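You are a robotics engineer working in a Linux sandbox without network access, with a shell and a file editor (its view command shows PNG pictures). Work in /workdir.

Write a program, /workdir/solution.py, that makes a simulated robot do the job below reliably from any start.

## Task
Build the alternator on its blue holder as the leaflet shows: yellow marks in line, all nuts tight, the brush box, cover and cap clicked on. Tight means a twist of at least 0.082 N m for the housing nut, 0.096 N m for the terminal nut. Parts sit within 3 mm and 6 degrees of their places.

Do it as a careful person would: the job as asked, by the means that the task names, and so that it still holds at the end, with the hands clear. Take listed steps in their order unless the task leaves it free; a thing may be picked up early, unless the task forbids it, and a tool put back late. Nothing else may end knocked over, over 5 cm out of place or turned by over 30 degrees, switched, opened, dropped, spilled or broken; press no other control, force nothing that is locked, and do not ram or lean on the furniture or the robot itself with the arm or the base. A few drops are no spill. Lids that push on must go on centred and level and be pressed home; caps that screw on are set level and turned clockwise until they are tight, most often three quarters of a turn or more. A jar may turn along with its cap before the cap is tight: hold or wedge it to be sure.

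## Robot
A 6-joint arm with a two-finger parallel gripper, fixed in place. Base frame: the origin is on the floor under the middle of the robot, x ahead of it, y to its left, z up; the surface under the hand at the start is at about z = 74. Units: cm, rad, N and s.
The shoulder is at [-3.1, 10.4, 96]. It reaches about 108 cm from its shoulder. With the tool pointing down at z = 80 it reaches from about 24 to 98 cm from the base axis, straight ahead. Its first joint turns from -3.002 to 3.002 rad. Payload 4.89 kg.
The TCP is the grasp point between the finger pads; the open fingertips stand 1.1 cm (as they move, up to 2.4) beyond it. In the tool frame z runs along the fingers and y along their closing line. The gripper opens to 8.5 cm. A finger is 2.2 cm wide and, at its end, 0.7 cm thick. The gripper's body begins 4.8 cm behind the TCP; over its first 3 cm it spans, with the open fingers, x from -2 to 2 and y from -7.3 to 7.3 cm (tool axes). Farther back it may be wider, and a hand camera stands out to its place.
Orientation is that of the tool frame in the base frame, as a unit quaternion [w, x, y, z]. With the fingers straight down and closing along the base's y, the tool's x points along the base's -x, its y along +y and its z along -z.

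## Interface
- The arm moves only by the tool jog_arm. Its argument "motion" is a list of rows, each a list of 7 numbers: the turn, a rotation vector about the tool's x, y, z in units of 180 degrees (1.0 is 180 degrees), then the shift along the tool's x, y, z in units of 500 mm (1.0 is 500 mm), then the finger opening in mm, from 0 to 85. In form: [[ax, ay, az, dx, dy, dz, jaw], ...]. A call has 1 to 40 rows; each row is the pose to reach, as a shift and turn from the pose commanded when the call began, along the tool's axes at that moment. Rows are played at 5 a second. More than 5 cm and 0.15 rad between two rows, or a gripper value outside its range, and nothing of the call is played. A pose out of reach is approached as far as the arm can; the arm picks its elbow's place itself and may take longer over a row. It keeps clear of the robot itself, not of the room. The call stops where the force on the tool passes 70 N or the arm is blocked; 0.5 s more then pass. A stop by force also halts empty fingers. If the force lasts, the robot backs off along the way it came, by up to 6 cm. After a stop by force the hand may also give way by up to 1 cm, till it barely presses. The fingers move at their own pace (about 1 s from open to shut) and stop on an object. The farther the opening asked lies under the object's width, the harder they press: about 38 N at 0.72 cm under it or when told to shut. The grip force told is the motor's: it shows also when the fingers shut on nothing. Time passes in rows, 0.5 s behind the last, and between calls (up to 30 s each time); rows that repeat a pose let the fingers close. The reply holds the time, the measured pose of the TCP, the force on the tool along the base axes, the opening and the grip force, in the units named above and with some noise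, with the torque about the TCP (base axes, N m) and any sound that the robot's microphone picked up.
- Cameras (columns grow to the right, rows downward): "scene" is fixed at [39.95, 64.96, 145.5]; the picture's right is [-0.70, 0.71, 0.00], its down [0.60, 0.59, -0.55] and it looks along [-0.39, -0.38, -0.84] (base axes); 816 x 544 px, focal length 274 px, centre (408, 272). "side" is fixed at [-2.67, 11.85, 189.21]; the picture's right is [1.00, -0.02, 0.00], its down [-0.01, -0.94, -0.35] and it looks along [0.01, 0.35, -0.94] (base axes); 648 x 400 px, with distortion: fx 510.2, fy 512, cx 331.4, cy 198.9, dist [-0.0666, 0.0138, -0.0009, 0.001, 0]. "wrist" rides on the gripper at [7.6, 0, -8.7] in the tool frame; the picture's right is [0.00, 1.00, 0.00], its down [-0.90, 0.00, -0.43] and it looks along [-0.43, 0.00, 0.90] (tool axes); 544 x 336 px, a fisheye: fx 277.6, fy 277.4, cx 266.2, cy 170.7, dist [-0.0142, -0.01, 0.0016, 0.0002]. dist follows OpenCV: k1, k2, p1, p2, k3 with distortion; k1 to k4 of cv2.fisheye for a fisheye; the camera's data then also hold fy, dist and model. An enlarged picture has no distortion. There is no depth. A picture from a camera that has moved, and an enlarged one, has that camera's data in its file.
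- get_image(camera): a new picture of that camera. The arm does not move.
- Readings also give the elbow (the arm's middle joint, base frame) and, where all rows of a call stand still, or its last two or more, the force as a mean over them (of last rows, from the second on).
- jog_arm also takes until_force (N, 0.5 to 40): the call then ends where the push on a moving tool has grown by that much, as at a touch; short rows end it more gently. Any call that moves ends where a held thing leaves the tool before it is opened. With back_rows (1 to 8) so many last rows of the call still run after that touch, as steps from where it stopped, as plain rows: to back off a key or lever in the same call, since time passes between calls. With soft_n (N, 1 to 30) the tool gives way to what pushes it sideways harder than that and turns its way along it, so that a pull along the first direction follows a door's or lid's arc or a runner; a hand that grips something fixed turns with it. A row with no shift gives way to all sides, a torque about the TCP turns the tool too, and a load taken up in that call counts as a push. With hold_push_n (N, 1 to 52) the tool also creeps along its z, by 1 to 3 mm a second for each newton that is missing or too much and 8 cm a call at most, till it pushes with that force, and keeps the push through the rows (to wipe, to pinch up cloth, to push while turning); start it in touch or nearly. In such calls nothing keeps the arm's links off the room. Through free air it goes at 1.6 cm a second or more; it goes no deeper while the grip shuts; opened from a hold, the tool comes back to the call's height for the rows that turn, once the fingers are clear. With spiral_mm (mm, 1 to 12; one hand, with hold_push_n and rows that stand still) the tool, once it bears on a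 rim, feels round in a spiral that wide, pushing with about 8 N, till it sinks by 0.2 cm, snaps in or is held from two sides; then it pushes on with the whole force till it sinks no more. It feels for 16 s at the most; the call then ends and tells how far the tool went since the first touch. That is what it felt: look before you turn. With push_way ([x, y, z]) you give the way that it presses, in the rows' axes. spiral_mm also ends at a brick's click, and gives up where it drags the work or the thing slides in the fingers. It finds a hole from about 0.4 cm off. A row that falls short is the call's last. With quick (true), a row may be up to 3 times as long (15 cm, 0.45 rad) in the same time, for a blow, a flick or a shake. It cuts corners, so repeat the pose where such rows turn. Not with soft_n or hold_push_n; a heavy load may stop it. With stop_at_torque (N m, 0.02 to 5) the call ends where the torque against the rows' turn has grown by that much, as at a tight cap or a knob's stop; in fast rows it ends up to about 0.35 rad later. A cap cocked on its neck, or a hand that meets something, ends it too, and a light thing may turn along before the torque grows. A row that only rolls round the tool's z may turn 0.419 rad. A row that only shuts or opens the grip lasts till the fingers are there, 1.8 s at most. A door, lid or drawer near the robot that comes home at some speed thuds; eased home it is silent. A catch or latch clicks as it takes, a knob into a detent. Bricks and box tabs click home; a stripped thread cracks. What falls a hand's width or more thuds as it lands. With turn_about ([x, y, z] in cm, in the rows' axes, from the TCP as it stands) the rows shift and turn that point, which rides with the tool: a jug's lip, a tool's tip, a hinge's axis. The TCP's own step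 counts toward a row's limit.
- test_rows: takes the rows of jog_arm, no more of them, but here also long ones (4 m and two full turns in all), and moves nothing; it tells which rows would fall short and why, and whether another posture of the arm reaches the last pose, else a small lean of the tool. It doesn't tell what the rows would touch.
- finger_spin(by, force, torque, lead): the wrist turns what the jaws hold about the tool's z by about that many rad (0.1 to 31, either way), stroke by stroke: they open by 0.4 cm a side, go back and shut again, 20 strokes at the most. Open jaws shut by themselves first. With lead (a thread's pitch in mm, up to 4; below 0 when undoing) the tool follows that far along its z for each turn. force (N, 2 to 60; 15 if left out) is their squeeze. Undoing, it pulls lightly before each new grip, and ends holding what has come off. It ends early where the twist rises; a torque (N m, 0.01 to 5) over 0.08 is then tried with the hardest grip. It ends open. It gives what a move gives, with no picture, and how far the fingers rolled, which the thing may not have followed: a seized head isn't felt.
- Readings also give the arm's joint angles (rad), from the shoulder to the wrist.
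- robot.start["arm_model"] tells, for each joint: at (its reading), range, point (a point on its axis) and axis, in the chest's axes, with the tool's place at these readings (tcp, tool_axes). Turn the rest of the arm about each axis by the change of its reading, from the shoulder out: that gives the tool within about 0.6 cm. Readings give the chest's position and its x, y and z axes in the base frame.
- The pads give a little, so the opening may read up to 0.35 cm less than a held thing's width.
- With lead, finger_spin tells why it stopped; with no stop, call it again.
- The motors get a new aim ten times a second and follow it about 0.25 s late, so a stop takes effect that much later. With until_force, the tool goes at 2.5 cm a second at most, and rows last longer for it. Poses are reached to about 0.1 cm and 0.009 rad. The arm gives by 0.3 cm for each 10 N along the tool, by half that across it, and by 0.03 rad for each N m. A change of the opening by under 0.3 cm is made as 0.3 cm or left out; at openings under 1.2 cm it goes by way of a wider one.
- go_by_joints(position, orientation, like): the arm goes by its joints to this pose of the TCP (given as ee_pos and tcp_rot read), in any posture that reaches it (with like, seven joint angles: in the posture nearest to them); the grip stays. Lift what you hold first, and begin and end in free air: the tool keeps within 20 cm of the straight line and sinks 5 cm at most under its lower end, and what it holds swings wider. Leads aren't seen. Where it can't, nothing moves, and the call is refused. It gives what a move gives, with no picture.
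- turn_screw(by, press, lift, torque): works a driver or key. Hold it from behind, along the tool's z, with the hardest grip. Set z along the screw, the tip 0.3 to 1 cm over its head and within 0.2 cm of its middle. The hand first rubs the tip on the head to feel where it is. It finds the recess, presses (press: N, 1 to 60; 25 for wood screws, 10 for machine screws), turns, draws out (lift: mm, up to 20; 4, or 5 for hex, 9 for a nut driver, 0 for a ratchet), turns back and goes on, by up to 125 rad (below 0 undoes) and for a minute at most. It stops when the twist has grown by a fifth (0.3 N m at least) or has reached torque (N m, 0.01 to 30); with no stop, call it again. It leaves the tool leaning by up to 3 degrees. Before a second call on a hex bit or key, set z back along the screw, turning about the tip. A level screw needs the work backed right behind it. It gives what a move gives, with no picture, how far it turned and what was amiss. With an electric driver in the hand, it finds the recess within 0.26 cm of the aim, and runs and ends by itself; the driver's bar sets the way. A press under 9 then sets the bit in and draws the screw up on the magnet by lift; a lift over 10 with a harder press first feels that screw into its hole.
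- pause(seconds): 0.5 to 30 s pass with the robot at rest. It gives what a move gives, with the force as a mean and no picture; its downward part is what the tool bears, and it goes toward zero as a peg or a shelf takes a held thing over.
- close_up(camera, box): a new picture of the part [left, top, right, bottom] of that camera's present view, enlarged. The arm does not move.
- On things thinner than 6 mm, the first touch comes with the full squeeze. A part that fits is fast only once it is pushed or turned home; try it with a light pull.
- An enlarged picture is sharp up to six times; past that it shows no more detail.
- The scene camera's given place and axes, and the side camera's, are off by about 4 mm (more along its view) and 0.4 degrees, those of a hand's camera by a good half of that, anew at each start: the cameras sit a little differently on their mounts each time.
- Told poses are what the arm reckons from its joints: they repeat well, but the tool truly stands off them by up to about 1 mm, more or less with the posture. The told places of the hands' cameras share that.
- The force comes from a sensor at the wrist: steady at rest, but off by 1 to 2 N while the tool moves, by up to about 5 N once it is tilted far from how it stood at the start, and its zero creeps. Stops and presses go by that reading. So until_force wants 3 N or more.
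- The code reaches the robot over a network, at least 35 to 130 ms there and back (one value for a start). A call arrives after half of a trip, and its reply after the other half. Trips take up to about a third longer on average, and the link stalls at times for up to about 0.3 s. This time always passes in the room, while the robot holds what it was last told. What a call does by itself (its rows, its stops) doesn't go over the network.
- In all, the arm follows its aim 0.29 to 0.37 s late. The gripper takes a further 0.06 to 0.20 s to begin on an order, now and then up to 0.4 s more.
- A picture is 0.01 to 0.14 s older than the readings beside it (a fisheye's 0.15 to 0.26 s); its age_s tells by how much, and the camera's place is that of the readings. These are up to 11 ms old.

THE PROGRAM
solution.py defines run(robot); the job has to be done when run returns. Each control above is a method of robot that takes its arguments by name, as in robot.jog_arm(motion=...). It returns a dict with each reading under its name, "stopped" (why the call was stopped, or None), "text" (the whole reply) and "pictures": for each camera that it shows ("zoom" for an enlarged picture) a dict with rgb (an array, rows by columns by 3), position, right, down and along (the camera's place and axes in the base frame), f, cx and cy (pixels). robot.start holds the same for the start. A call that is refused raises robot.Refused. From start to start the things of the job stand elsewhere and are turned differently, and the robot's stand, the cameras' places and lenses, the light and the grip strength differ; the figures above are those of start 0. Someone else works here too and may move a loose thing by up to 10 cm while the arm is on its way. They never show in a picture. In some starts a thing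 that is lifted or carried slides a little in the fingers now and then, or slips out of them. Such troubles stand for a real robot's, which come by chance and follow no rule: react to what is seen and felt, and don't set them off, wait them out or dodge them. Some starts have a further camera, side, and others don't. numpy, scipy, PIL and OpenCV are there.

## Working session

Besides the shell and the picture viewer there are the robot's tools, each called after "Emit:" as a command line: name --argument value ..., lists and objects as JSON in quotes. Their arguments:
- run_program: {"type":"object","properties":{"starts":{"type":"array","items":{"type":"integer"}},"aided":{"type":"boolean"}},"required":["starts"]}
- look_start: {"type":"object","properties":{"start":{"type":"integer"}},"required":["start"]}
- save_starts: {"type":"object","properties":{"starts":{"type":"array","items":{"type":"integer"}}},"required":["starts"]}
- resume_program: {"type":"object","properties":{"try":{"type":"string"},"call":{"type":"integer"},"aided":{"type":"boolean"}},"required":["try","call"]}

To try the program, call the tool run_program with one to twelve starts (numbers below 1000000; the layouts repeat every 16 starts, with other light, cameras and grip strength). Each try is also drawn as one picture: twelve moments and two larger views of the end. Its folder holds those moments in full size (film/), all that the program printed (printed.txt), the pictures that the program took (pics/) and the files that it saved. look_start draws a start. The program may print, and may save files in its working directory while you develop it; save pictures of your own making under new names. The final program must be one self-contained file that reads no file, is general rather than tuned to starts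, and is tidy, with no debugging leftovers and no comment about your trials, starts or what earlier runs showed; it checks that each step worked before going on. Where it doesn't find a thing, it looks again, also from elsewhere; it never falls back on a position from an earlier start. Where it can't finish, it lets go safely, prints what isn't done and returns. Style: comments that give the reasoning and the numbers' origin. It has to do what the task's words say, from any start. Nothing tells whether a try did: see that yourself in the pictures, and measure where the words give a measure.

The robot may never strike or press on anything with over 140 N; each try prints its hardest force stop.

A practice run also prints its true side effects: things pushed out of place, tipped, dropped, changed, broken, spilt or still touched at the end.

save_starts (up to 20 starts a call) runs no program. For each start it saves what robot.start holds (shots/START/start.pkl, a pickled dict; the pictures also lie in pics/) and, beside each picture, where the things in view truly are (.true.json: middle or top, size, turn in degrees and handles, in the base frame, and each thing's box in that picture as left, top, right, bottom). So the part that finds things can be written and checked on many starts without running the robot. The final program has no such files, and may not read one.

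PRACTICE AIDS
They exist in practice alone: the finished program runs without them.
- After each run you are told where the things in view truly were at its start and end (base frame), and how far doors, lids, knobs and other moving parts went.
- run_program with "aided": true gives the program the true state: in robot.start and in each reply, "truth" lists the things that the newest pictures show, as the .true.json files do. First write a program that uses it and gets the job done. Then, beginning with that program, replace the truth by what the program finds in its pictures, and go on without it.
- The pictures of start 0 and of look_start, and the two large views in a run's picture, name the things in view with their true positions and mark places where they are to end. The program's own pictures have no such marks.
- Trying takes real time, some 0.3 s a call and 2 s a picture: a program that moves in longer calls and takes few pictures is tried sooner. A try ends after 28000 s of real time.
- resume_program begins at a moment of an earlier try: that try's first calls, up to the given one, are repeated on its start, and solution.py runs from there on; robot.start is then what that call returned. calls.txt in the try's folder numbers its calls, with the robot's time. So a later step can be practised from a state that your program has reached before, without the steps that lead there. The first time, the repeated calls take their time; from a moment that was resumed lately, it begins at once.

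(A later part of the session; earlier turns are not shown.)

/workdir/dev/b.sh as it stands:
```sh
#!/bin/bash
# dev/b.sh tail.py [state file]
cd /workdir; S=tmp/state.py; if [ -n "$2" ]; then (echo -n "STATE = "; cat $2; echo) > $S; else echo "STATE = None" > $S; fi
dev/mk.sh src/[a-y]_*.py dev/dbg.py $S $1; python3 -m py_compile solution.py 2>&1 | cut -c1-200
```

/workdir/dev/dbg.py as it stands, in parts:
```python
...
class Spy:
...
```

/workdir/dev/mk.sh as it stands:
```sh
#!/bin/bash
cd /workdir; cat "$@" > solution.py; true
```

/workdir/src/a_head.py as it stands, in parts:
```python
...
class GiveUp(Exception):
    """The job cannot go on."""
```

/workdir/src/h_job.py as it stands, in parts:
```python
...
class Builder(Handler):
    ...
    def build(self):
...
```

Emit:
run_program --starts '[132,138,140,141,142,143,144,145,146,147,148,149]'

```text
start 132: the program ran to its end; ended at 362 s after 251 calls; force stops 0; side effects: none; picture: runs/051_start132/film.png
truly, at the start (base frame, cm): drive end housing middle [26.3, 56.8, 78.9], turned -110.0 degrees; large bearing middle [35.9, 30.0, 74.5], turned 34.0 degrees; wound stator middle [8.5, 66.7, 76.2], turned 21.0 degrees; small rotor middle [43.3, 39.0, 80.9], turned 39.0 degrees; small bearing middle [34.1, 48.3, 74.4], turned 125.0 degrees; bearing sleeve middle [28.0, 40.4, 74.5], turned 32.0 degrees; slip ring housing middle [34.9, 86.1, 79.0], turned 154.0 degrees; small rectifier middle [64.6, 39.7, 75.0], turned -37.0 degrees; blue regulator middle [41.9, 21.6, 75.0], turned 125.0 degrees; terminal bush middle [33.4, 34.5, 75.2], turned 37.0 degrees; housing nut middle [72.1, 23.1, 74.5], turned 40.0 degrees; housing nut middle [50.7, 58.2, 74.5], turned 101.0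 degrees; housing nut middle [51.7, 27.4, 74.5], turned 124.0 degrees; housing nut middle [58.9, 31.9, 74.5], turned 165.0 degrees; brush box middle [56.7, 14.4, 75.0], turned -92.0 degrees; end cover middle [82.9, 33.9, 76.3], turned -21.0 degrees
truly, at the end (base frame, cm): drive end housing middle [26.3, 56.8, 78.9], turned -110.0 degrees; large bearing middle [35.9, 30.0, 74.5], turned 34.0 degrees; wound stator middle [8.5, 66.7, 76.2], turned 21.0 degrees; small rotor middle [12.5, 41.8, 80.9], turned 73.0 degrees; small bearing middle [13.3, 44.0, 74.4], turned -5.0 degrees; bearing sleeve middle [28.0, 40.4, 74.5], turned 32.0 degrees; slip ring housing middle [34.9, 86.1, 79.0], turned 154.0 degrees; small rectifier middle [64.6, 39.7, 75.0], turned -37.0 degrees; blue regulator middle [41.9, 21.6, 75.0], turned 125.0 degrees; terminal bush middle [33.4, 34.5, 75.2], turned 37.0 degrees; housing nut middle [72.1, 23.1, 74.5], turned 40.0 degrees; housing nut middle [50.7, 58.2, 74.5], turned 101.0 degrees; housing nut middle [51.7, 27.4, 74.5], turned 124.0 degrees; housing nut middle [58.9, 31.9, 74.5], turned 165.0 degrees; brush box middle [56.7, 14.4, 75.0], turned -92.0 degrees; end cover middle [82.9, 33.9, 76.3], turned -21.0 degrees
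Trying again: the part slipped out of the fingers.
Trying again: the small bearing is not where it was.
Trying again: the small bearing is not where it was.
Stopped, as the small bearing was not found.  Not done: slip ring housing, drive end housing, cover, stator, rectifier, rotor, regulator, bush, brush box, large bearing, sleeve, small bearing, housing nut, housing nut, housing nut, housing nut, cap, terminal nut.

start 138: the program ran to its end; ended at 1670 s after 939 calls; force stops 0; side effects: none; picture: runs/051_start138/film.png
truly, at the start (base frame, cm): drive end housing middle [17.7, 46.8, 78.9], turned 28.0 degrees; large bearing middle [54.5, 35.7, 74.5], turned 78.0 degrees; wound stator middle [5.2, 65.5, 76.2], turned 3.0 degrees; small rotor middle [49.2, 58.7, 80.9], turned 70.0 degrees; small bearing middle [35.6, 61.1, 74.4], turned 170.0 degrees; bearing sleeve middle [37.9, 37.8, 74.5], turned -36.0 degrees; slip ring housing middle [27.8, 81.3, 79.0], turned 116.0 degrees; small rectifier middle [65.1, 42.3, 75.0], turned 136.0 degrees; blue regulator middle [29.8, 35.7, 75.0], turned -171.0 degrees; terminal bush middle [85.7, 28.3, 75.2], turned -107.0 degrees; housing nut middle [72.0, 35.0, 74.5], turned 52.0 degrees; housing nut middle [73.7, 38.3, 74.5], turned -11.0 degrees; housing nut middle [60.0, 20.5, 74.5], turned -167.0 degrees; housing nut middle [49.4, 21.6, 74.5], turned 59.0 degrees; brush box middle [62.0, 27.5, 75.0], turned -132.0 degrees; end cover middle [56.5, 2.0, 76.3], turned -126.0 degrees
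truly, at the end (base frame, cm): drive end housing middle [45.6, 48.7, 82.5], turned -45.0 degrees; large bearing middle [45.3, 48.9, 78.6], turned 111.0 degrees; wound stator middle [45.4, 48.9, 81.8], turned -42.0 degrees; small rotor middle [45.3, 48.9, 81.9], turned 53.0 degrees; small bearing middle [45.3, 48.9, 85.0], turned 170.0 degrees; bearing sleeve middle [45.4, 48.9, 85.0], turned -38.0 degrees; slip ring housing middle [45.4, 49.0, 87.5], turned -45.0 degrees; small rectifier middle [46.3, 49.9, 87.1], turned -45.0 degrees; blue regulator middle [42.9, 46.4, 87.1], turned 135.0 degrees; terminal bush middle [46.8, 45.7, 89.2], turned -126.0 degrees; housing nut middle [46.1, 42.8, 86.6], turned 47.0 degrees; housing nut middle [39.3, 49.7, 86.6], turned 85.0 degrees; housing nut middle [45.4, 55.1, 86.6], turned -164.0 degrees; housing nut middle [51.5, 48.9, 86.6], turned -143.0 degrees; brush box middle [44.9, 48.5, 88.2], turned -46.0 degrees; end cover middle [45.4, 49.0, 88.4], turned -45.0 degrees
Done: drive end housing.
Done: large bearing.
Done: stator.
Done: rotor.
Done: small bearing.
Done: sleeve.
Done: slip ring housing.
Trying again: the part slipped out of the fingers.
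Trying again: the housing nut is not where it was.
Trying again: the fingers cannot get at what seems to be the housing nut.
Done: housing nut.
Done: regulator.
Done: rectifier.
Done: brush box.
Done: cover.
Trying again: the bush is not where it was.
Done: bush.
Done: terminal nut.
Done: cap.
The alternator is built.

start 140: the program ran to its end; ended at 1382 s after 776 calls; force stops 0; side effects: none; picture: runs/051_start140/film.png
truly, at the start (base frame, cm): drive end housing middle [44.6, 23.7, 78.9], turned -3.0 degrees; large bearing middle [66.4, 7.5, 74.5], turned -110.0 degrees; wound stator middle [35.8, 78.4, 76.2], turned -154.0 degrees; small rotor middle [29.2, 57.4, 80.9], turned 112.0 degrees; small bearing middle [66.3, 19.6, 74.4], turned 119.0 degrees; bearing sleeve middle [78.8, 3.1, 74.5], turned -38.0 degrees; slip ring housing middle [34.3, 42.6, 79.0], turned 58.0 degrees; small rectifier middle [73.6, 32.4, 75.0], turned -90.0 degrees; blue regulator middle [63.6, 24.9, 75.0], turned -114.0 degrees; terminal bush middle [73.6, 1.2, 75.2], turned -155.0 degrees; housing nut middle [57.4, 49.7, 74.5], turned -144.0 degrees; housing nut middle [61.0, 46.1, 74.5], turned 67.0 degrees; housing nut middle [65.3, 14.2, 74.5], turned -90.0 degrees; housing nut middle [83.4, 30.4, 74.5], turned 65.0 degrees; brush box middle [73.9, 15.6, 75.0], turned -168.0 degrees; end cover middle [91.9, 20.4, 76.3], turned 126.0 degrees
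truly, at the end (base frame, cm): drive end housing middle [56.2, 38.1, 82.5], turned -45.0 degrees; large bearing middle [56.0, 38.3, 78.6], turned -81.0 degrees; wound stator middle [56.0, 38.3, 81.8], turned 177.0 degrees; small rotor middle [56.0, 38.3, 81.9], turned 90.0 degrees; small bearing middle [56.0, 38.3, 85.0], turned 149.0 degrees; bearing sleeve middle [56.0, 38.3, 85.0], turned 37.0 degrees; slip ring housing middle [56.0, 38.4, 87.5], turned -46.0 degrees; small rectifier middle [56.9, 39.3, 87.1], turned -45.0 degrees; blue regulator middle [53.4, 35.9, 87.1], turned -45.0 degrees; terminal bush middle [57.3, 35.0, 89.2], turned -131.0 degrees; housing nut middle [62.1, 38.3, 86.6], turned 19.0 degrees; housing nut middle [56.0, 44.5, 86.6], turned 68.0 degrees; housing nut middle [56.7, 32.2, 86.6], turned -71.0 degrees; housing nut middle [49.9, 39.1, 86.6], turned 148.0 degrees; brush box middle [55.5, 37.9, 88.2], turned -45.0 degrees; end cover middle [56.0, 38.4, 88.4], turned -45.0 degrees
Done: drive end housing.
Done: large bearing.
Done: stator.
Done: rotor.
Done: small bearing.
Done: sleeve.
Done: slip ring housing.
Done: housing nut.
Done: regulator.
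Done: rectifier.
Done: brush box.
Done: cover.
Done: bush.
Done: terminal nut.
Done: cap.
The alternator is built.

start 141: the program ran to its end; ended at 1567 s after 887 calls; force stops 0; side effects: none; picture: runs/051_start141/film.png
truly, at the start (base frame, cm): drive end housing middle [24.0, 65.4, 78.9], turned 85.0 degrees; large bearing middle [33.2, 42.7, 74.5], turned -147.0 degrees; wound stator middle [1.7, 69.9, 76.2], turned 108.0 degrees; small rotor middle [42.1, 49.3, 80.9], turned 137.0 degrees; small bearing middle [93.9, 41.7, 74.4], turned -98.0 degrees; bearing sleeve middle [26.9, 47.5, 74.5], turned 22.0 degrees; slip ring housing middle [37.4, 86.5, 79.0], turned 116.0 degrees; small rectifier middle [65.9, 42.7, 75.0], turned -154.0 degrees; blue regulator middle [49.8, 16.4, 75.0], turned -3.0 degrees; terminal bush middle [52.9, 34.3, 75.2], turned -63.0 degrees; housing nut middle [56.5, 62.3, 74.5], turned 158.0 degrees; housing nut middle [76.6, 21.0, 74.5], turned 153.0 degrees; housing nut middle [56.8, 45.2, 74.5], turned 142.0 degrees; housing nut middle [58.6, 27.2, 74.5], turned 61.0 degrees; brush box middle [47.7, 37.4, 75.0], turned 97.0 degrees; end cover middle [80.1, 38.8, 76.3], turned -62.0 degrees
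truly, at the end (base frame, cm): drive end housing middle [49.1, 52.3, 82.5], turned -45.0 degrees; large bearing middle [48.9, 52.5, 78.6], turned -143.0 degrees; wound stator middle [48.9, 52.5, 81.8], turned 65.0 degrees; small rotor middle [48.8, 52.5, 81.9], turned 136.0 degrees; small bearing middle [48.9, 52.5, 85.0], turned -34.0 degrees; bearing sleeve middle [48.9, 52.5, 85.0], turned 7.0 degrees; slip ring housing middle [48.9, 52.5, 87.5], turned -45.0 degrees; small rectifier middle [49.8, 53.4, 87.1], turned -45.0 degrees; blue regulator middle [46.3, 50.0, 87.1], turned -45.0 degrees; terminal bush middle [50.3, 49.2, 89.2], turned -56.0 degrees; housing nut middle [42.8, 53.2, 86.6], turned -76.0 degrees; housing nut middle [49.6, 46.3, 86.6], turned 170.0 degrees; housing nut middle [55.1, 52.4, 86.6], turned -34.0 degrees; housing nut middle [48.9, 58.6, 86.6], turned 79.0 degrees; brush box middle [48.4, 52.0, 88.2], turned -44.0 degrees; end cover middle [48.9, 52.5, 88.4], turned -45.0 degrees
Done: drive end housing.
Done: large bearing.
Done: stator.
Done: rotor.
Done: small bearing.
Done: sleeve.
Done: slip ring housing.
Trying again: the fingers did not get the housing nut.
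Trying again: the housing nut is not where it was.
Done: housing nut.
Done: regulator.
Done: rectifier.
Done: brush box.
Done: cover.
Done: bush.
Done: terminal nut.
Done: cap.
The alternator is built.

start 142: the program ran to its end; ended at 1407 s after 782 calls; force stops 0; side effects: none; picture: runs/051_start142/film.png
truly, at the start (base frame, cm): drive end housing middle [41.7, 25.0, 78.9], turned -132.0 degrees; large bearing middle [69.2, 49.5, 74.5], turned 97.0 degrees; wound stator middle [42.2, 72.9, 76.2], turned -18.0 degrees; small rotor middle [54.2, 53.0, 80.9], turned 179.0 degrees; small bearing middle [56.1, 5.6, 74.4], turned -137.0 degrees; bearing sleeve middle [54.3, 11.1, 74.5], turned -30.0 degrees; slip ring housing middle [37.8, 43.7, 79.0], turned -158.0 degrees; small rectifier middle [70.9, 24.4, 75.0], turned -115.0 degrees; blue regulator middle [79.7, 11.7, 75.0], turned 74.0 degrees; terminal bush middle [92.7, 38.7, 75.2], turned 143.0 degrees; housing nut middle [47.8, 39.1, 74.5], turned 89.0 degrees; housing nut middle [68.5, -1.4, 74.5], turned 141.0 degrees; housing nut middle [72.4, 7.6, 74.5], turned 91.0 degrees; housing nut middle [54.1, 28.4, 74.5], turned -99.0 degrees; brush box middle [86.5, 13.9, 75.0], turned 75.0 degrees; end cover middle [102.3, 28.5, 76.3], turned 140.0 degrees
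truly, at the end (base frame, cm): drive end housing middle [59.7, 41.6, 82.5], turned -45.0 degrees; large bearing middle [59.5, 41.8, 78.6], turned 52.0 degrees; wound stator middle [59.5, 41.8, 81.8], turned -48.0 degrees; small rotor middle [59.5, 41.8, 81.9], turned 157.0 degrees; small bearing middle [59.6, 41.8, 85.0], turned -107.0 degrees; bearing sleeve middle [59.6, 41.8, 85.0], turned 0.0 degrees; slip ring housing middle [59.6, 41.8, 87.5], turned -45.0 degrees; small rectifier middle [60.5, 42.7, 87.1], turned -45.0 degrees; blue regulator middle [57.1, 39.3, 87.1], turned 134.0 degrees; terminal bush middle [61.0, 38.5, 89.2], turned 153.0 degrees; housing nut middle [65.7, 41.8, 86.6], turned -148.0 degrees; housing nut middle [60.3, 35.7, 86.6], turned 176.0 degrees; housing nut middle [59.5, 48.0, 86.6], turned 131.0 degrees; housing nut middle [53.4, 42.6, 86.6], turned -34.0 degrees; brush box middle [59.1, 41.3, 88.2], turned -44.0 degrees; end cover middle [59.6, 41.8, 88.4], turned -45.0 degrees
Done: drive end housing.
Done: large bearing.
Done: stator.
Done: rotor.
Done: small bearing.
Done: sleeve.
Done: slip ring housing.
Trying again: the fingers did not get the housing nut.
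Trying again: the housing nut is not where it was.
Done: housing nut.
Done: regulator.
Done: rectifier.
Done: brush box.
Done: cover.
Done: bush.
Done: terminal nut.
Done: cap.
The alternator is built.

start 143: the program ran to its end; ended at 1389 s after 798 calls; force stops 0; side effects: none; picture: runs/051_start143/film.png
truly, at the start (base frame, cm): drive end housing middle [36.4, 42.1, 78.9], turned -46.0 degrees; large bearing middle [46.1, 8.1, 74.5], turned -145.0 degrees; wound stator middle [19.0, 71.6, 76.2], turned 81.0 degrees; small rotor middle [20.4, 48.3, 80.9], turned 77.0 degrees; small bearing middle [50.6, 28.3, 74.4], turned -115.0 degrees; bearing sleeve middle [62.1, 41.3, 74.5], turned -43.0 degrees; slip ring housing middle [34.9, 84.8, 79.0], turned 13.0 degrees; small rectifier middle [40.6, 17.8, 75.0], turned 174.0 degrees; blue regulator middle [70.6, 12.1, 75.0], turned -83.0 degrees; terminal bush middle [59.6, -1.1, 75.2], turned -19.0 degrees; housing nut middle [67.4, 42.8, 74.5], turned 123.0 degrees; housing nut middle [56.3, 50.4, 74.5], turned 118.0 degrees; housing nut middle [68.0, 28.9, 74.5], turned -6.0 degrees; housing nut middle [68.5, 18.9, 74.5], turned -54.0 degrees; brush box middle [86.0, 54.5, 75.0], turned 13.0 degrees; end cover middle [78.7, 28.1, 76.3], turned -49.0 degrees
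truly, at the end (base frame, cm): drive end housing middle [45.6, 48.7, 82.5], turned -45.0 degrees; large bearing middle [45.4, 48.9, 78.6], turned -98.0 degrees; wound stator middle [45.4, 48.9, 81.8], turned 51.0 degrees; small rotor middle [45.4, 48.9, 81.9], turned 76.0 degrees; small bearing middle [45.4, 48.9, 85.0], turned -84.0 degrees; bearing sleeve middle [45.4, 48.9, 85.0], turned -27.0 degrees; slip ring housing middle [45.4, 48.9, 87.5], turned -45.0 degrees; small rectifier middle [46.3, 49.8, 87.1], turned -45.0 degrees; blue regulator middle [42.8, 46.4, 87.1], turned -45.0 degrees; terminal bush middle [46.8, 45.6, 89.2], turned 33.0 degrees; housing nut middle [39.3, 49.6, 86.6], turned -147.0 degrees; housing nut middle [51.6, 48.9, 86.6], turned 175.0 degrees; housing nut middle [45.4, 55.0, 86.6], turned 82.0 degrees; housing nut middle [46.2, 42.8, 86.6], turned -70.0 degrees; brush box middle [44.9, 48.4, 88.2], turned -45.0 degrees; end cover middle [45.4, 48.9, 88.4], turned -45.0 degrees
Done: drive end housing.
Done: large bearing.
Done: stator.
Trying again: the part slipped out of the fingers.
Done: rotor.
Done: small bearing.
Done: sleeve.
Done: slip ring housing.
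Done: housing nut.
Done: regulator.
Done: rectifier.
Done: brush box.
Done: cover.
Done: bush.
Done: terminal nut.
Done: cap.
The alternator is built.

start 144: the program ran to its end; ended at 1361 s after 774 calls; force stops 0; side effects: none; picture: runs/051_start144/film.png
truly, at the start (base frame, cm): drive end housing middle [1.6, 38.5, 78.9], turned 67.0 degrees; large bearing middle [8.3, 68.2, 74.5], turned 77.0 degrees; wound stator middle [-17.7, 52.4, 76.2], turned 0.0 degrees; small rotor middle [-31.0, 52.9, 80.9], turned -44.0 degrees; small bearing middle [33.8, 35.9, 74.4], turned 52.0 degrees; bearing sleeve middle [-11.9, 36.3, 74.5], turned 49.0 degrees; slip ring housing middle [-37.2, 73.3, 79.0], turned -137.0 degrees; small rectifier middle [28.1, 54.9, 75.0], turned -149.0 degrees; blue regulator middle [15.6, 44.1, 75.0], turned 48.0 degrees; terminal bush middle [12.7, 58.7, 75.2], turned -32.0 degrees; housing nut middle [17.0, 33.1, 74.5], turned 56.0 degrees; housing nut middle [15.8, 50.9, 74.5], turned 43.0 degrees; housing nut middle [35.4, 74.1, 74.5], turned -45.0 degrees; housing nut middle [25.9, 47.2, 74.5], turned -178.0 degrees; brush box middle [37.9, 61.5, 75.0], turned -144.0 degrees; end cover middle [32.4, 83.1, 76.3], turned 171.0 degrees
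truly, at the end (base frame, cm): drive end housing middle [2.8, 56.7, 82.5], turned 0.0 degrees; large bearing middle [2.5, 56.6, 78.6], turned 47.0 degrees; wound stator middle [2.5, 56.7, 81.8], turned 14.0 degrees; small rotor middle [2.5, 56.6, 81.9], turned -74.0 degrees; small bearing middle [2.5, 56.7, 85.0], turned 98.0 degrees; bearing sleeve middle [2.5, 56.7, 85.0], turned 50.0 degrees; slip ring housing middle [2.5, 56.7, 87.5], turned 0.0 degrees; small rectifier middle [2.4, 58.0, 87.1], turned 0.0 degrees; blue regulator middle [2.5, 53.1, 87.1], turned 0.0 degrees; terminal bush middle [5.8, 55.3, 89.2], turned -29.0 degrees; housing nut middle [-1.8, 61.0, 86.6], turned 125.0 degrees; housing nut middle [6.9, 61.0, 86.6], turned 137.0 degrees; housing nut middle [7.3, 52.9, 86.6], turned -20.0 degrees; housing nut middle [-2.4, 52.9, 86.6], turned -39.0 degrees; brush box middle [2.5, 56.0, 88.2], turned -1.0 degrees; end cover middle [2.5, 56.7, 88.4], turned 0.0 degrees
Done: drive end housing.
Done: large bearing.
Trying again: the fingers did not get the stator.
Trying again: the stator is not where it was.
Done: stator.
Done: rotor.
Done: small bearing.
Done: sleeve.
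Done: slip ring housing.
Done: housing nut.
Done: regulator.
Done: rectifier.
Done: brush box.
Done: cover.
Done: bush.
Done: terminal nut.
Done: cap.
The alternator is built.

start 145: the program ran to its end; ended at 932 s after 506 calls; force stops 0; side effects: none; picture: runs/051_start145/film.png
truly, at the start (base frame, cm): drive end housing middle [26.1, 37.8, 78.9], turned -61.0 degrees; large bearing middle [77.8, 34.5, 74.5], turned 165.0 degrees; wound stator middle [26.2, 65.4, 76.2], turned -69.0 degrees; small rotor middle [41.7, 55.2, 80.9], turned -100.0 degrees; small bearing middle [46.7, 13.6, 74.4], turned 80.0 degrees; bearing sleeve middle [35.5, 44.7, 74.5], turned 162.0 degrees; slip ring housing middle [2.7, 60.9, 79.0], turned -108.0 degrees; small rectifier middle [65.0, 36.6, 75.0], turned 162.0 degrees; blue regulator middle [52.9, 57.1, 75.0], turned -38.0 degrees; terminal bush middle [60.9, 19.6, 75.2], turned -132.0 degrees; housing nut middle [60.1, 25.6, 74.5], turned 150.0 degrees; housing nut middle [89.8, 18.7, 74.5], turned -126.0 degrees; housing nut middle [33.8, 29.0, 74.5], turned 71.0 degrees; housing nut middle [66.9, 26.5, 74.5], turned -65.0 degrees; brush box middle [46.8, 33.3, 75.0], turned 112.0 degrees; end cover middle [75.9, 17.7, 76.3], turned 38.0 degrees
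truly, at the end (base frame, cm): drive end housing middle [49.1, 45.1, 82.5], turned -45.0 degrees; large bearing middle [48.9, 45.3, 78.6], turned -163.0 degrees; wound stator middle [48.9, 45.4, 81.8], turned -68.0 degrees; small rotor middle [48.9, 45.4, 81.9], turned -96.0 degrees; small bearing middle [48.9, 45.3, 85.0], turned 140.0 degrees; bearing sleeve middle [49.0, 45.3, 85.0], turned 147.0 degrees; slip ring housing middle [49.0, 45.4, 87.5], turned -45.0 degrees; small rectifier middle [65.0, 36.6, 75.0], turned 162.0 degrees; blue regulator middle [31.1, 53.1, 75.0], turned -24.0 degrees; terminal bush middle [60.9, 19.6, 75.2], turned -132.0 degrees; housing nut middle [42.8, 46.1, 86.6], turned 44.0 degrees; housing nut middle [92.1, 17.8, 74.5], turned 159.0 degrees; housing nut middle [55.1, 45.3, 86.6], turned 83.0 degrees; housing nut middle [48.9, 51.5, 86.6], turned -126.0 degrees; brush box middle [46.8, 33.3, 75.0], turned 112.0 degrees; end cover middle [75.9, 17.7, 76.3], turned 38.0 degrees
Done: drive end housing.
Done: large bearing.
Trying again: the fingers touched something at the stator.
Trying again: the stator is not where it was.
Done: stator.
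Done: rotor.
Done: small bearing.
Done: sleeve.
Done: slip ring housing.
Trying again: the part slipped out of the fingers.
Trying again: the part slipped out of the fingers.
Trying again: the fingers cannot get at what seems to be the housing nut.
Trying again: the fingers cannot get at what seems to be the housing nut.
Stopped, as the housing nut was not found.  Not done: cover, rectifier, regulator, bush, brush box, housing nut, housing nut (not tight), housing nut (not tight), housing nut (not tight), cap, terminal nut.

start 146: the program ran to its end; ended at 1364 s after 775 calls; force stops 0; side effects: none; picture: runs/051_start146/film.png
truly, at the start (base frame, cm): drive end housing middle [59.1, 10.2, 78.9], turned -90.0 degrees; large bearing middle [40.2, -21.8, 74.5], turned -29.0 degrees; wound stator middle [40.2, 26.9, 76.2], turned 24.0 degrees; small rotor middle [35.2, 8.5, 80.9], turned -75.0 degrees; small bearing middle [39.8, -55.0, 74.4], turned -4.0 degrees; bearing sleeve middle [43.7, -49.7, 74.5], turned -14.0 degrees; slip ring housing middle [65.0, 29.8, 79.0], turned -23.0 degrees; small rectifier middle [47.5, -10.3, 75.0], turned 33.0 degrees; blue regulator middle [54.6, -32.5, 75.0], turned 150.0 degrees; terminal bush middle [61.6, -47.3, 75.2], turned -161.0 degrees; housing nut middle [58.2, -42.2, 74.5], turned -150.0 degrees; housing nut middle [49.2, -18.4, 74.5], turned -175.0 degrees; housing nut middle [50.1, -37.3, 74.5], turned -168.0 degrees; housing nut middle [63.3, -34.5, 74.5], turned -102.0 degrees; brush box middle [46.0, -28.4, 75.0], turned 123.0 degrees; end cover middle [78.6, -41.2, 76.3], turned -96.0 degrees
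truly, at the end (base frame, cm): drive end housing middle [61.7, -12.8, 82.5], turned -90.0 degrees; large bearing middle [61.6, -12.5, 78.6], turned -4.0 degrees; wound stator middle [61.7, -12.5, 81.8], turned -22.0 degrees; small rotor middle [61.7, -12.5, 81.9], turned -89.0 degrees; small bearing middle [61.7, -12.5, 85.0], turned 40.0 degrees; bearing sleeve middle [61.7, -12.5, 85.0], turned 32.0 degrees; slip ring housing middle [61.7, -12.5, 87.5], turned -90.0 degrees; small rectifier middle [63.0, -12.4, 87.1], turned -90.0 degrees; blue regulator middle [58.1, -12.5, 87.1], turned 89.0 degrees; terminal bush middle [60.4, -15.8, 89.2], turned -138.0 degrees; housing nut middle [57.9, -17.3, 86.6], turned -117.0 degrees; housing nut middle [66.0, -16.8, 86.6], turned -123.0 degrees; housing nut middle [57.9, -7.6, 86.6], turned 25.0 degrees; brush box middle [61.0, -12.5, 88.2], turned -90.0 degrees; end cover middle [61.7, -12.5, 88.4], turned -90.0 degrees; terminal nut middle [60.4, -15.8, 90.9], turned -52.0 degrees
Done: drive end housing.
Done: large bearing.
Done: stator.
Done: rotor.
Done: small bearing.
Done: sleeve.
Done: slip ring housing.
Done: housing nut.
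Done: regulator.
Done: rectifier.
Done: brush box.
Done: cover.
Done: bush.
Done: terminal nut.
Done: cap.
The alternator is built.

start 147: the program ran to its end; ended at 1456 s after 844 calls; force stops 0; side effects: none; picture: runs/051_start147/film.png
truly, at the start (base frame, cm): drive end housing middle [41.0, 7.2, 78.9], turned -125.0 degrees; large bearing middle [58.8, 15.8, 74.5], turned 174.0 degrees; wound stator middle [42.8, 42.3, 76.2], turned 11.0 degrees; small rotor middle [69.2, 11.8, 81.2], turned -123.0 degrees; small bearing middle [73.4, -32.1, 74.4], turned 82.0 degrees; bearing sleeve middle [71.3, 2.2, 74.5], turned 101.0 degrees; slip ring housing middle [59.5, 34.9, 79.0], turned 64.0 degrees; small rectifier middle [67.5, -24.1, 75.0], turned -11.0 degrees; blue regulator middle [53.5, -35.2, 75.0], turned -155.0 degrees; terminal bush middle [54.5, -26.8, 75.2], turned -178.0 degrees; housing nut middle [35.1, -35.4, 74.5], turned -178.0 degrees; housing nut middle [71.3, -5.0, 74.5], turned 150.0 degrees; housing nut middle [63.7, -15.7, 74.5], turned -74.0 degrees; housing nut middle [43.2, -31.9, 74.5], turned 28.0 degrees; brush box middle [60.8, -35.2, 75.0], turned 156.0 degrees; end cover middle [75.3, -44.2, 76.3], turned -15.0 degrees
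truly, at the end (base frame, cm): drive end housing middle [61.7, -2.8, 82.5], turned -90.0 degrees; large bearing middle [61.6, -2.5, 78.6], turned 142.0 degrees; wound stator middle [61.7, -2.5, 81.8], turned -36.0 degrees; small rotor middle [61.6, -2.5, 81.9], turned -136.0 degrees; small bearing middle [61.6, -2.5, 85.0], turned 97.0 degrees; bearing sleeve middle [61.7, -2.5, 85.0], turned 112.0 degrees; slip ring housing middle [61.7, -2.5, 87.5], turned -90.0 degrees; small rectifier middle [62.9, -2.5, 87.1], turned -91.0 degrees; blue regulator middle [58.1, -2.4, 87.1], turned -90.0 degrees; terminal bush middle [60.4, -5.8, 89.2], turned -155.0 degrees; housing nut middle [57.9, -7.3, 86.6], turned -174.0 degrees; housing nut middle [57.9, 2.4, 86.6], turned -70.0 degrees; housing nut middle [66.0, -6.8, 86.6], turned -108.0 degrees; housing nut middle [66.0, 1.9, 86.6], turned -35.0 degrees; brush box middle [61.0, -2.5, 88.2], turned -91.0 degrees; end cover middle [61.7, -2.5, 88.4], turned -90.0 degrees
Done: drive end housing.
Done: large bearing.
Done: stator.
Done: rotor.
Done: small bearing.
Done: sleeve.
Done: slip ring housing.
Done: housing nut.
Done: regulator.
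Done: rectifier.
Done: brush box.
Done: cover.
Done: bush.
Done: terminal nut.
Done: cap.
The alternator is built.

start 148: the program ran to its end; ended at 341 s after 209 calls; force stops 0; side effects: none; picture: runs/051_start148/film.png
truly, at the start (base frame, cm): drive end housing middle [26.3, 56.8, 78.9], turned -110.0 degrees; large bearing middle [35.9, 30.0, 74.5], turned 34.0 degrees; wound stator middle [8.5, 66.7, 76.2], turned 21.0 degrees; small rotor middle [43.3, 39.0, 80.9], turned 39.0 degrees; small bearing middle [34.1, 48.3, 74.4], turned 125.0 degrees; bearing sleeve middle [28.0, 40.4, 74.5], turned 32.0 degrees; slip ring housing middle [34.9, 86.1, 79.0], turned 154.0 degrees; small rectifier middle [64.6, 39.7, 75.0], turned -37.0 degrees; blue regulator middle [41.9, 21.6, 75.0], turned 125.0 degrees; terminal bush middle [33.4, 34.5, 75.2], turned 37.0 degrees; housing nut middle [72.1, 23.1, 74.5], turned 40.0 degrees; housing nut middle [50.7, 58.2, 74.5], turned 101.0 degrees; housing nut middle [51.7, 27.4, 74.5], turned 124.0 degrees; housing nut middle [58.9, 31.9, 74.5], turned 165.0 degrees; brush box middle [56.7, 14.4, 75.0], turned -92.0 degrees; end cover middle [82.9, 33.9, 76.3], turned -21.0 degrees
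truly, at the end (base frame, cm): drive end housing middle [45.6, 48.7, 82.5], turned -45.0 degrees; large bearing middle [45.4, 48.9, 78.6], turned 66.0 degrees; wound stator middle [45.4, 48.9, 81.8], turned -8.0 degrees; small rotor middle [15.5, 51.4, 77.9], turned 70.0 degrees; small bearing middle [13.0, 54.4, 74.4], turned 149.0 degrees; bearing sleeve middle [28.0, 40.4, 74.5], turned 32.0 degrees; slip ring housing middle [34.9, 86.1, 79.0], turned 154.0 degrees; small rectifier middle [64.6, 39.7, 75.0], turned -37.0 degrees; blue regulator middle [41.9, 21.6, 75.0], turned 125.0 degrees; terminal bush middle [33.4, 34.5, 75.2], turned 37.0 degrees; housing nut middle [72.1, 23.1, 74.5], turned 40.0 degrees; housing nut middle [27.8, 73.6, 74.5], turned 123.0 degrees; housing nut middle [51.7, 27.4, 74.5], turned 124.0 degrees; housing nut middle [58.9, 31.9, 74.5], turned 165.0 degrees; brush box middle [56.7, 14.4, 75.0], turned -92.0 degrees; end cover middle [82.9, 33.9, 76.3], turned -21.0 degrees
Done: drive end housing.
Done: large bearing.
Done: stator.
Trying again: the fingers did not get the rotor.
Trying again: the rotor is not where it was.
Trying again: the arm did not get through: out of reach.
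Trying again: the arm did not get through: out of reach.
Trying again: the arm did not get through: out of reach.
Trying again: the arm did not get through: out of reach.
Trying again: the arm did not get through: out of reach.
Trying again: the arm did not get through: out of reach.
Trying again: the arm did not get through: out of reach.
Stopped, as the rotor would not go in.  Not done: slip ring housing, cover, rectifier, rotor, regulator, bush, brush box, sleeve, small bearing, housing nut, housing nut, housing nut, housing nut, cap, terminal nut.

start 149: the program ran to its end; ended at 145 s after 86 calls; force stops 0; side effects: none; picture: runs/051_start149/film.png
truly, at the start (base frame, cm): drive end housing middle [25.7, 49.1, 78.9], turned -112.0 degrees; large bearing middle [40.1, 43.5, 74.5], turned 120.0 degrees; wound stator middle [16.0, 65.5, 76.2], turned -136.0 degrees; small rotor middle [33.1, 66.3, 80.9], turned -34.0 degrees; small bearing middle [49.9, 35.7, 74.4], turned -69.0 degrees; bearing sleeve middle [46.4, 69.3, 74.5], turned -126.0 degrees; slip ring housing middle [23.9, 91.6, 79.0], turned 107.0 degrees; small rectifier middle [58.7, 44.7, 75.0], turned -36.0 degrees; blue regulator middle [64.4, 26.0, 75.0], turned 162.0 degrees; terminal bush middle [76.2, 52.8, 75.2], turned -62.0 degrees; housing nut middle [52.0, 40.7, 74.5], turned -141.0 degrees; housing nut middle [64.9, 50.7, 74.5], turned -14.0 degrees; housing nut middle [53.7, 31.3, 74.5], turned -29.0 degrees; housing nut middle [62.8, 54.3, 74.5], turned -51.0 degrees; brush box middle [42.1, 28.4, 75.0], turned 137.0 degrees; end cover middle [85.2, 48.2, 76.3], turned -36.0 degrees
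truly, at the end (base frame, cm): drive end housing middle [25.7, 49.1, 78.9], turned -112.0 degrees; large bearing middle [40.1, 43.5, 74.5], turned 120.0 degrees; wound stator middle [16.0, 65.5, 76.2], turned -136.0 degrees; small rotor middle [4.2, 79.1, 80.9], turned -9.0 degrees; small bearing middle [49.9, 35.7, 74.4], turned -69.0 degrees; bearing sleeve middle [46.4, 69.3, 74.5], turned -126.0 degrees; slip ring housing middle [23.9, 91.6, 79.0], turned 107.0 degrees; small rectifier middle [58.7, 44.7, 75.0], turned -36.0 degrees; blue regulator middle [64.4, 26.0, 75.0], turned 162.0 degrees; terminal bush middle [76.2, 52.8, 75.2], turned -62.0 degrees; housing nut middle [52.0, 40.7, 74.5], turned -141.0 degrees; housing nut middle [64.9, 50.7, 74.5], turned -14.0 degrees; housing nut middle [53.7, 31.3, 74.5], turned -29.0 degrees; housing nut middle [78.3, 34.1, 74.5], turned -70.0 degrees; brush box middle [42.1, 28.4, 75.0], turned 137.0 degrees; end cover middle [85.2, 48.2, 76.3], turned -36.0 degrees
Stopped, as there is no place to set the housing nut down.  Not done: slip ring housing, drive end housing, cover, stator, rectifier, rotor, regulator, bush, brush box, large bearing, sleeve, small bearing, housing nut, housing nut, housing nut, housing nut, cap, terminal nut.
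```

```bash
cd /workdir; cat dev/pl.py dev/ps.py; cut -c1-150 runs/051_start149/calls.txt | sed -n '1,90p' | awk '{print}' | cut -c1-110 | tail -48; ls runs/051_start149/pics | wc -l
```

```text
import sys, json, glob, re, numpy as np
# list close-ups of a run with call number, time, camera place
d = sys.argv[1]; lo, hi = int(sys.argv[2]), int(sys.argv[3])
calls = [l.split() for l in open(f"runs/{d}/calls.txt") if l[0].isdigit()]
cu = [(int(c[0]), c[1]) for c in calls if c[3] == "close_up"]
pics = sorted(int(re.search(r"(\d+)_zoom", f).group(1)) for f in glob.glob(f"runs/{d}/pics/*_zoom.json"))
assert len(cu) == len(pics), (len(cu), len(pics))
print("; ".join(f"{c}/{p} {np.round(json.load(open(f'runs/{d}/pics/{p:03d}_zoom.json'))['position']).astype(int).tolist()}".replace(", ", ",") for (c, t), p in zip(cu, pics) if lo <= c <= hi))
import sys, cv2, numpy as np
# ps.py dir cols size n1 n2 ...
d, cols, size = sys.argv[1], int(sys.argv[2]), int(sys.argv[3])
ims = []
for n in sys.argv[4:]:
    im = cv2.imread(f"runs/{d}/pics/{int(n):03d}_zoom.png")[::-1, ::-1]
    s = size / max(im.shape[:2]); im = cv2.resize(im, None, fx=s, fy=s, interpolation=cv2.INTER_AREA)
    c = np.zeros((size, size, 3), np.uint8); c[:im.shape[0], :im.shape[1]] = im[:size, :size]
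    cv2.putText(c, n, (4, 16), 0, 0.55, (0, 255, 255), 1); ims.append(c)
while len(ims) % cols: ims.append(np.zeros_like(ims[0]))
cv2.imwrite("tmp/s.png", np.vstack([np.hstack(ims[k:k + cols]) for k in range(0, len(ims), cols)]))
39 52.1 s close_up
40 56.5 s jog_arm
41 57.6 s pause
42 57.6 s close_up
43 62.0 s jog_arm
44 63.1 s pause
45 63.2 s close_up
46 66.6 s jog_arm
47 70.4 s jog_arm
48 71.4 s jog_arm
49 87.9 s jog_arm
50 89.0 s pause
51 89.0 s close_up
52 91.8 s jog_arm
53 95.2 s jog_arm
54 97.0 s jog_arm
55 97.0 s close_up
56 99.0 s jog_arm
57 103.4 s jog_arm
58 104.5 s pause
59 104.5 s close_up
60 105.9 s jog_arm
61 108.8 s jog_arm
62 110.4 s jog_arm
63 112.0 s jog_arm
64 112.4 s test_rows
65 112.6 s test_rows
66 121.5 s jog_arm
67 122.6 s pause
68 122.7 s close_up
69 122.9 s test_rows
70 124.7 s jog_arm
71 125.9 s jog_arm
72 127.4 s jog_arm
73 129.0 s jog_arm
74 129.1 s close_up
75 130.6 s jog_arm
76 130.8 s test_rows
77 133.9 s jog_arm
78 135.0 s pause
79 135.1 s close_up
80 136.5 s jog_arm
81 139.3 s jog_arm
82 140.7 s jog_arm
83 141.9 s jog_arm
84 143.2 s jog_arm
85 144.2 s jog_arm
86 145.3 s jog_arm
64
```

View /workdir/runs/051_start149/film.png

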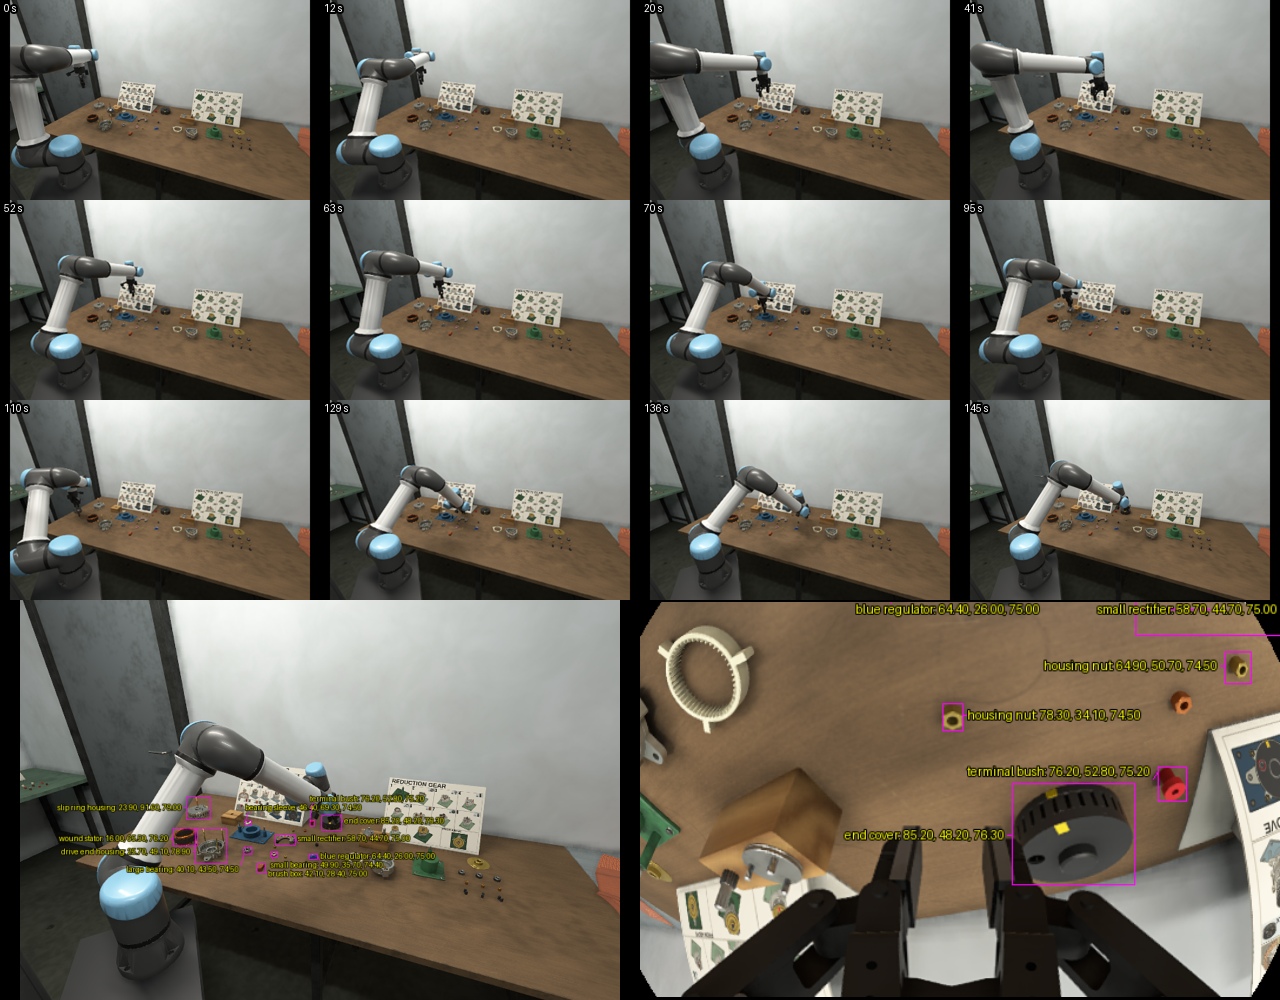

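```bash
cd /workdir && cat > dev/r12.py <<'EOF'
class Only(Builder):
    def make_room(self): raise GiveUp("survey only")
def run(robot):
    robot = Spy(robot)
    w = Only(robot)
    try: w.build()
    except GiveUp as reason: print(reason)
    raise RuntimeError("survey only")
EOF
dev/b.sh dev/r12.py; python3 dev/pl.py 051_start148 120 209; tail -75 runs/051_start148/calls.txt | tr '\n' ';' | cut -c1-2500
```

```text
122/147 [38,23,85]; 127/152 [51,44,93]; 139/166 [53,42,99]; 142/169 [47,47,99]; 145/172 [12,66,97]; 149/177 [15,61,86]; 153/181 [48,40,101]; 160/189 [53,42,103]; 163/193 [47,47,103]; 168/198 [17,40,108]; 182/213 [18,42,108]; 186/217 [18,37,108]
135 234.0 s jog_arm;136 235.0 s jog_arm;137 236.9 s jog_arm;138 238.0 s pause;139 238.1 s close_up;140 240.2 s jog_arm;141 241.3 s pause;142 241.4 s close_up;143 245.8 s jog_arm;144 246.9 s pause;145 247.0 s close_up;146 250.1 s jog_arm;147 253.5 s jog_arm;148 255.2 s jog_arm;149 255.3 s close_up;150 257.3 s jog_arm;151 262.0 s jog_arm;152 263.1 s pause;153 263.2 s close_up;154 264.4 s jog_arm;155 271.1 s jog_arm;156 272.5 s jog_arm;157 274.1 s jog_arm;158 276.0 s jog_arm;159 277.1 s pause;160 277.2 s close_up;161 279.2 s jog_arm;162 280.4 s pause;163 280.5 s close_up;164 280.7 s test_rows;165 280.9 s test_rows;166 284.9 s jog_arm;167 286.0 s pause;168 286.2 s close_up;169 286.4 s test_rows;170 289.0 s jog_arm;171 292.4 s jog_arm;172 294.2 s jog_arm;173 296.0 s jog_arm;174 297.6 s jog_arm;175 299.2 s pause;176 300.5 s jog_arm;177 301.5 s jog_arm;178 301.6 s test_rows;179 301.8 s test_rows;180 305.2 s jog_arm;181 306.3 s pause;182 306.4 s close_up;183 306.6 s test_rows;184 308.4 s jog_arm;185 309.6 s pause;186 309.7 s close_up;187 313.6 s pause;188 314.8 s jog_arm;189 315.8 s jog_arm;190 317.5 s pause;191 318.7 s jog_arm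;192 319.7 s jog_arm;193 321.3 s pause;194 322.5 s jog_arm;195 323.5 s jog_arm;196 325.2 s pause;197 326.4 s jog_arm;198 327.4 s jog_arm;199 329.0 s pause;200 330.2 s jog_arm;201 331.2 s jog_arm;202 332.9 s pause;203 334.1 s jog_arm;204 335.1 s jog_arm;205 336.7 s pause;206 337.9 s jog_arm;207 338.9 s jog_arm;208 340.1 s jog_arm;209 341.2 s jog_arm;
```

Emit:
run_program --starts '[149,148,145]' --aided true

```text
start 149: the program crashed; ended at 94 s after 49 calls; force stops 0; side effects: none; picture: runs/052_start149/film.png
truly, at the start (base frame, cm): drive end housing middle [25.7, 49.1, 78.9], turned -112.0 degrees; large bearing middle [40.1, 43.5, 74.5], turned 120.0 degrees; wound stator middle [16.0, 65.5, 76.2], turned -136.0 degrees; small rotor middle [33.1, 66.3, 80.9], turned -34.0 degrees; small bearing middle [49.9, 35.7, 74.4], turned -69.0 degrees; bearing sleeve middle [46.4, 69.3, 74.5], turned -126.0 degrees; slip ring housing middle [23.9, 91.6, 79.0], turned 107.0 degrees; small rectifier middle [58.7, 44.7, 75.0], turned -36.0 degrees; blue regulator middle [64.4, 26.0, 75.0], turned 162.0 degrees; terminal bush middle [76.2, 52.8, 75.2], turned -62.0 degrees; housing nut middle [52.0, 40.7, 74.5], turned -141.0 degrees; housing nut middle [64.9, 50.7, 74.5], turned -14.0 degrees; housing nut middle [53.7, 31.3, 74.5], turned -29.0 degrees; housing nut middle [62.8, 54.3, 74.5], turned -51.0 degrees; brush box middle [42.1, 28.4, 75.0], turned 137.0 degrees; end cover middle [85.2, 48.2, 76.3], turned -36.0 degrees
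truly, at the end (base frame, cm): drive end housing middle [25.7, 49.1, 78.9], turned -112.0 degrees; large bearing middle [40.1, 43.5, 74.5], turned 120.0 degrees; wound stator middle [16.0, 65.5, 76.2], turned -136.0 degrees; small rotor middle [33.1, 66.3, 80.9], turned -34.0 degrees; small bearing middle [49.9, 35.7, 74.4], turned -69.0 degrees; bearing sleeve middle [46.4, 69.3, 74.5], turned -126.0 degrees; slip ring housing middle [23.9, 91.6, 79.0], turned 107.0 degrees; small rectifier middle [58.7, 44.7, 75.0], turned -36.0 degrees; blue regulator middle [64.4, 26.0, 75.0], turned 162.0 degrees; terminal bush middle [76.2, 52.8, 75.2], turned -62.0 degrees; housing nut middle [52.0, 40.7, 74.5], turned -141.0 degrees; housing nut middle [64.9, 50.7, 74.5], turned -14.0 degrees; housing nut middle [53.7, 31.3, 74.5], turned -29.0 degrees; housing nut middle [62.8, 54.3, 74.5], turned -51.0 degrees; brush box middle [42.1, 28.4, 75.0], turned 137.0 degrees; end cover middle [85.2, 48.2, 76.3], turned -36.0 degrees
survey only
Traceback (most recent call last):
  File "solution.py", line 2552, in run
    raise RuntimeError("survey only")
RuntimeError: survey only

start 148: the program crashed; ended at 86 s after 39 calls; force stops 0; side effects: none; picture: runs/052_start148/film.png
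truly, at the start (base frame, cm): drive end housing middle [26.3, 56.8, 78.9], turned -110.0 degrees; large bearing middle [35.9, 30.0, 74.5], turned 34.0 degrees; wound stator middle [8.5, 66.7, 76.2], turned 21.0 degrees; small rotor middle [43.3, 39.0, 80.9], turned 39.0 degrees; small bearing middle [34.1, 48.3, 74.4], turned 125.0 degrees; bearing sleeve middle [28.0, 40.4, 74.5], turned 32.0 degrees; slip ring housing middle [34.9, 86.1, 79.0], turned 154.0 degrees; small rectifier middle [64.6, 39.7, 75.0], turned -37.0 degrees; blue regulator middle [41.9, 21.6, 75.0], turned 125.0 degrees; terminal bush middle [33.4, 34.5, 75.2], turned 37.0 degrees; housing nut middle [72.1, 23.1, 74.5], turned 40.0 degrees; housing nut middle [50.7, 58.2, 74.5], turned 101.0 degrees; housing nut middle [51.7, 27.4, 74.5], turned 124.0 degrees; housing nut middle [58.9, 31.9, 74.5], turned 165.0 degrees; brush box middle [56.7, 14.4, 75.0], turned -92.0 degrees; end cover middle [82.9, 33.9, 76.3], turned -21.0 degrees
truly, at the end (base frame, cm): drive end housing middle [26.3, 56.8, 78.9], turned -110.0 degrees; large bearing middle [35.9, 30.0, 74.5], turned 34.0 degrees; wound stator middle [8.5, 66.7, 76.2], turned 21.0 degrees; small rotor middle [43.3, 39.0, 80.9], turned 39.0 degrees; small bearing middle [34.1, 48.3, 74.4], turned 125.0 degrees; bearing sleeve middle [28.0, 40.4, 74.5], turned 32.0 degrees; slip ring housing middle [34.9, 86.1, 79.0], turned 154.0 degrees; small rectifier middle [64.6, 39.7, 75.0], turned -37.0 degrees; blue regulator middle [41.9, 21.6, 75.0], turned 125.0 degrees; terminal bush middle [33.4, 34.5, 75.2], turned 37.0 degrees; housing nut middle [72.1, 23.1, 74.5], turned 40.0 degrees; housing nut middle [50.7, 58.2, 74.5],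 turned 101.0 degrees; housing nut middle [51.7, 27.4, 74.5], turned 124.0 degrees; housing nut middle [58.9, 31.9, 74.5], turned 165.0 degrees; brush box middle [56.7, 14.4, 75.0], turned -92.0 degrees; end cover middle [82.9, 33.9, 76.3], turned -21.0 degrees
survey only
Traceback (most recent call last):
  File "solution.py", line 2552, in run
    raise RuntimeError("survey only")
RuntimeError: survey only

start 145: the program crashed; ended at 81 s after 36 calls; force stops 0; side effects: none; picture: runs/052_start145/film.png
truly, at the start (base frame, cm): drive end housing middle [26.1, 37.8, 78.9], turned -61.0 degrees; large bearing middle [77.8, 34.5, 74.5], turned 165.0 degrees; wound stator middle [26.2, 65.4, 76.2], turned -69.0 degrees; small rotor middle [41.7, 55.2, 80.9], turned -100.0 degrees; small bearing middle [46.7, 13.6, 74.4], turned 80.0 degrees; bearing sleeve middle [35.5, 44.7, 74.5], turned 162.0 degrees; slip ring housing middle [2.7, 60.9, 79.0], turned -108.0 degrees; small rectifier middle [65.0, 36.6, 75.0], turned 162.0 degrees; blue regulator middle [52.9, 57.1, 75.0], turned -38.0 degrees; terminal bush middle [60.9, 19.6, 75.2], turned -132.0 degrees; housing nut middle [60.1, 25.6, 74.5], turned 150.0 degrees; housing nut middle [89.8, 18.7, 74.5], turned -126.0 degrees; housing nut middle [33.8, 29.0, 74.5], turned 71.0 degrees; housing nut middle [66.9, 26.5, 74.5], turned -65.0 degrees; brush box middle [46.8, 33.3, 75.0], turned 112.0 degrees; end cover middle [75.9, 17.7, 76.3], turned 38.0 degrees
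truly, at the end (base frame, cm): drive end housing middle [26.1, 37.8, 78.9], turned -61.0 degrees; large bearing middle [77.8, 34.5, 74.5], turned 165.0 degrees; wound stator middle [26.2, 65.4, 76.2], turned -69.0 degrees; small rotor middle [41.7, 55.2, 80.9], turned -100.0 degrees; small bearing middle [46.7, 13.6, 74.4], turned 80.0 degrees; bearing sleeve middle [35.5, 44.7, 74.5], turned 162.0 degrees; slip ring housing middle [2.7, 60.9, 79.0], turned -108.0 degrees; small rectifier middle [65.0, 36.6, 75.0], turned 162.0 degrees; blue regulator middle [52.9, 57.1, 75.0], turned -38.0 degrees; terminal bush middle [60.9, 19.6, 75.2], turned -132.0 degrees; housing nut middle [60.1, 25.6, 74.5], turned 150.0 degrees; housing nut middle [89.8, 18.7, 74.5], turned -126.0 degrees; housing nut middle [33.8, 29.0, 74.5], turned 71.0 degrees; housing nut middle [66.9, 26.5, 74.5], turned -65.0 degrees; brush box middle [46.8, 33.3, 75.0], turned 112.0 degrees; end cover middle [75.9, 17.7, 76.3], turned 38.0 degrees
survey only
Traceback (most recent call last):
  File "solution.py", line 2552, in run
    raise RuntimeError("survey only")
RuntimeError: survey only
```

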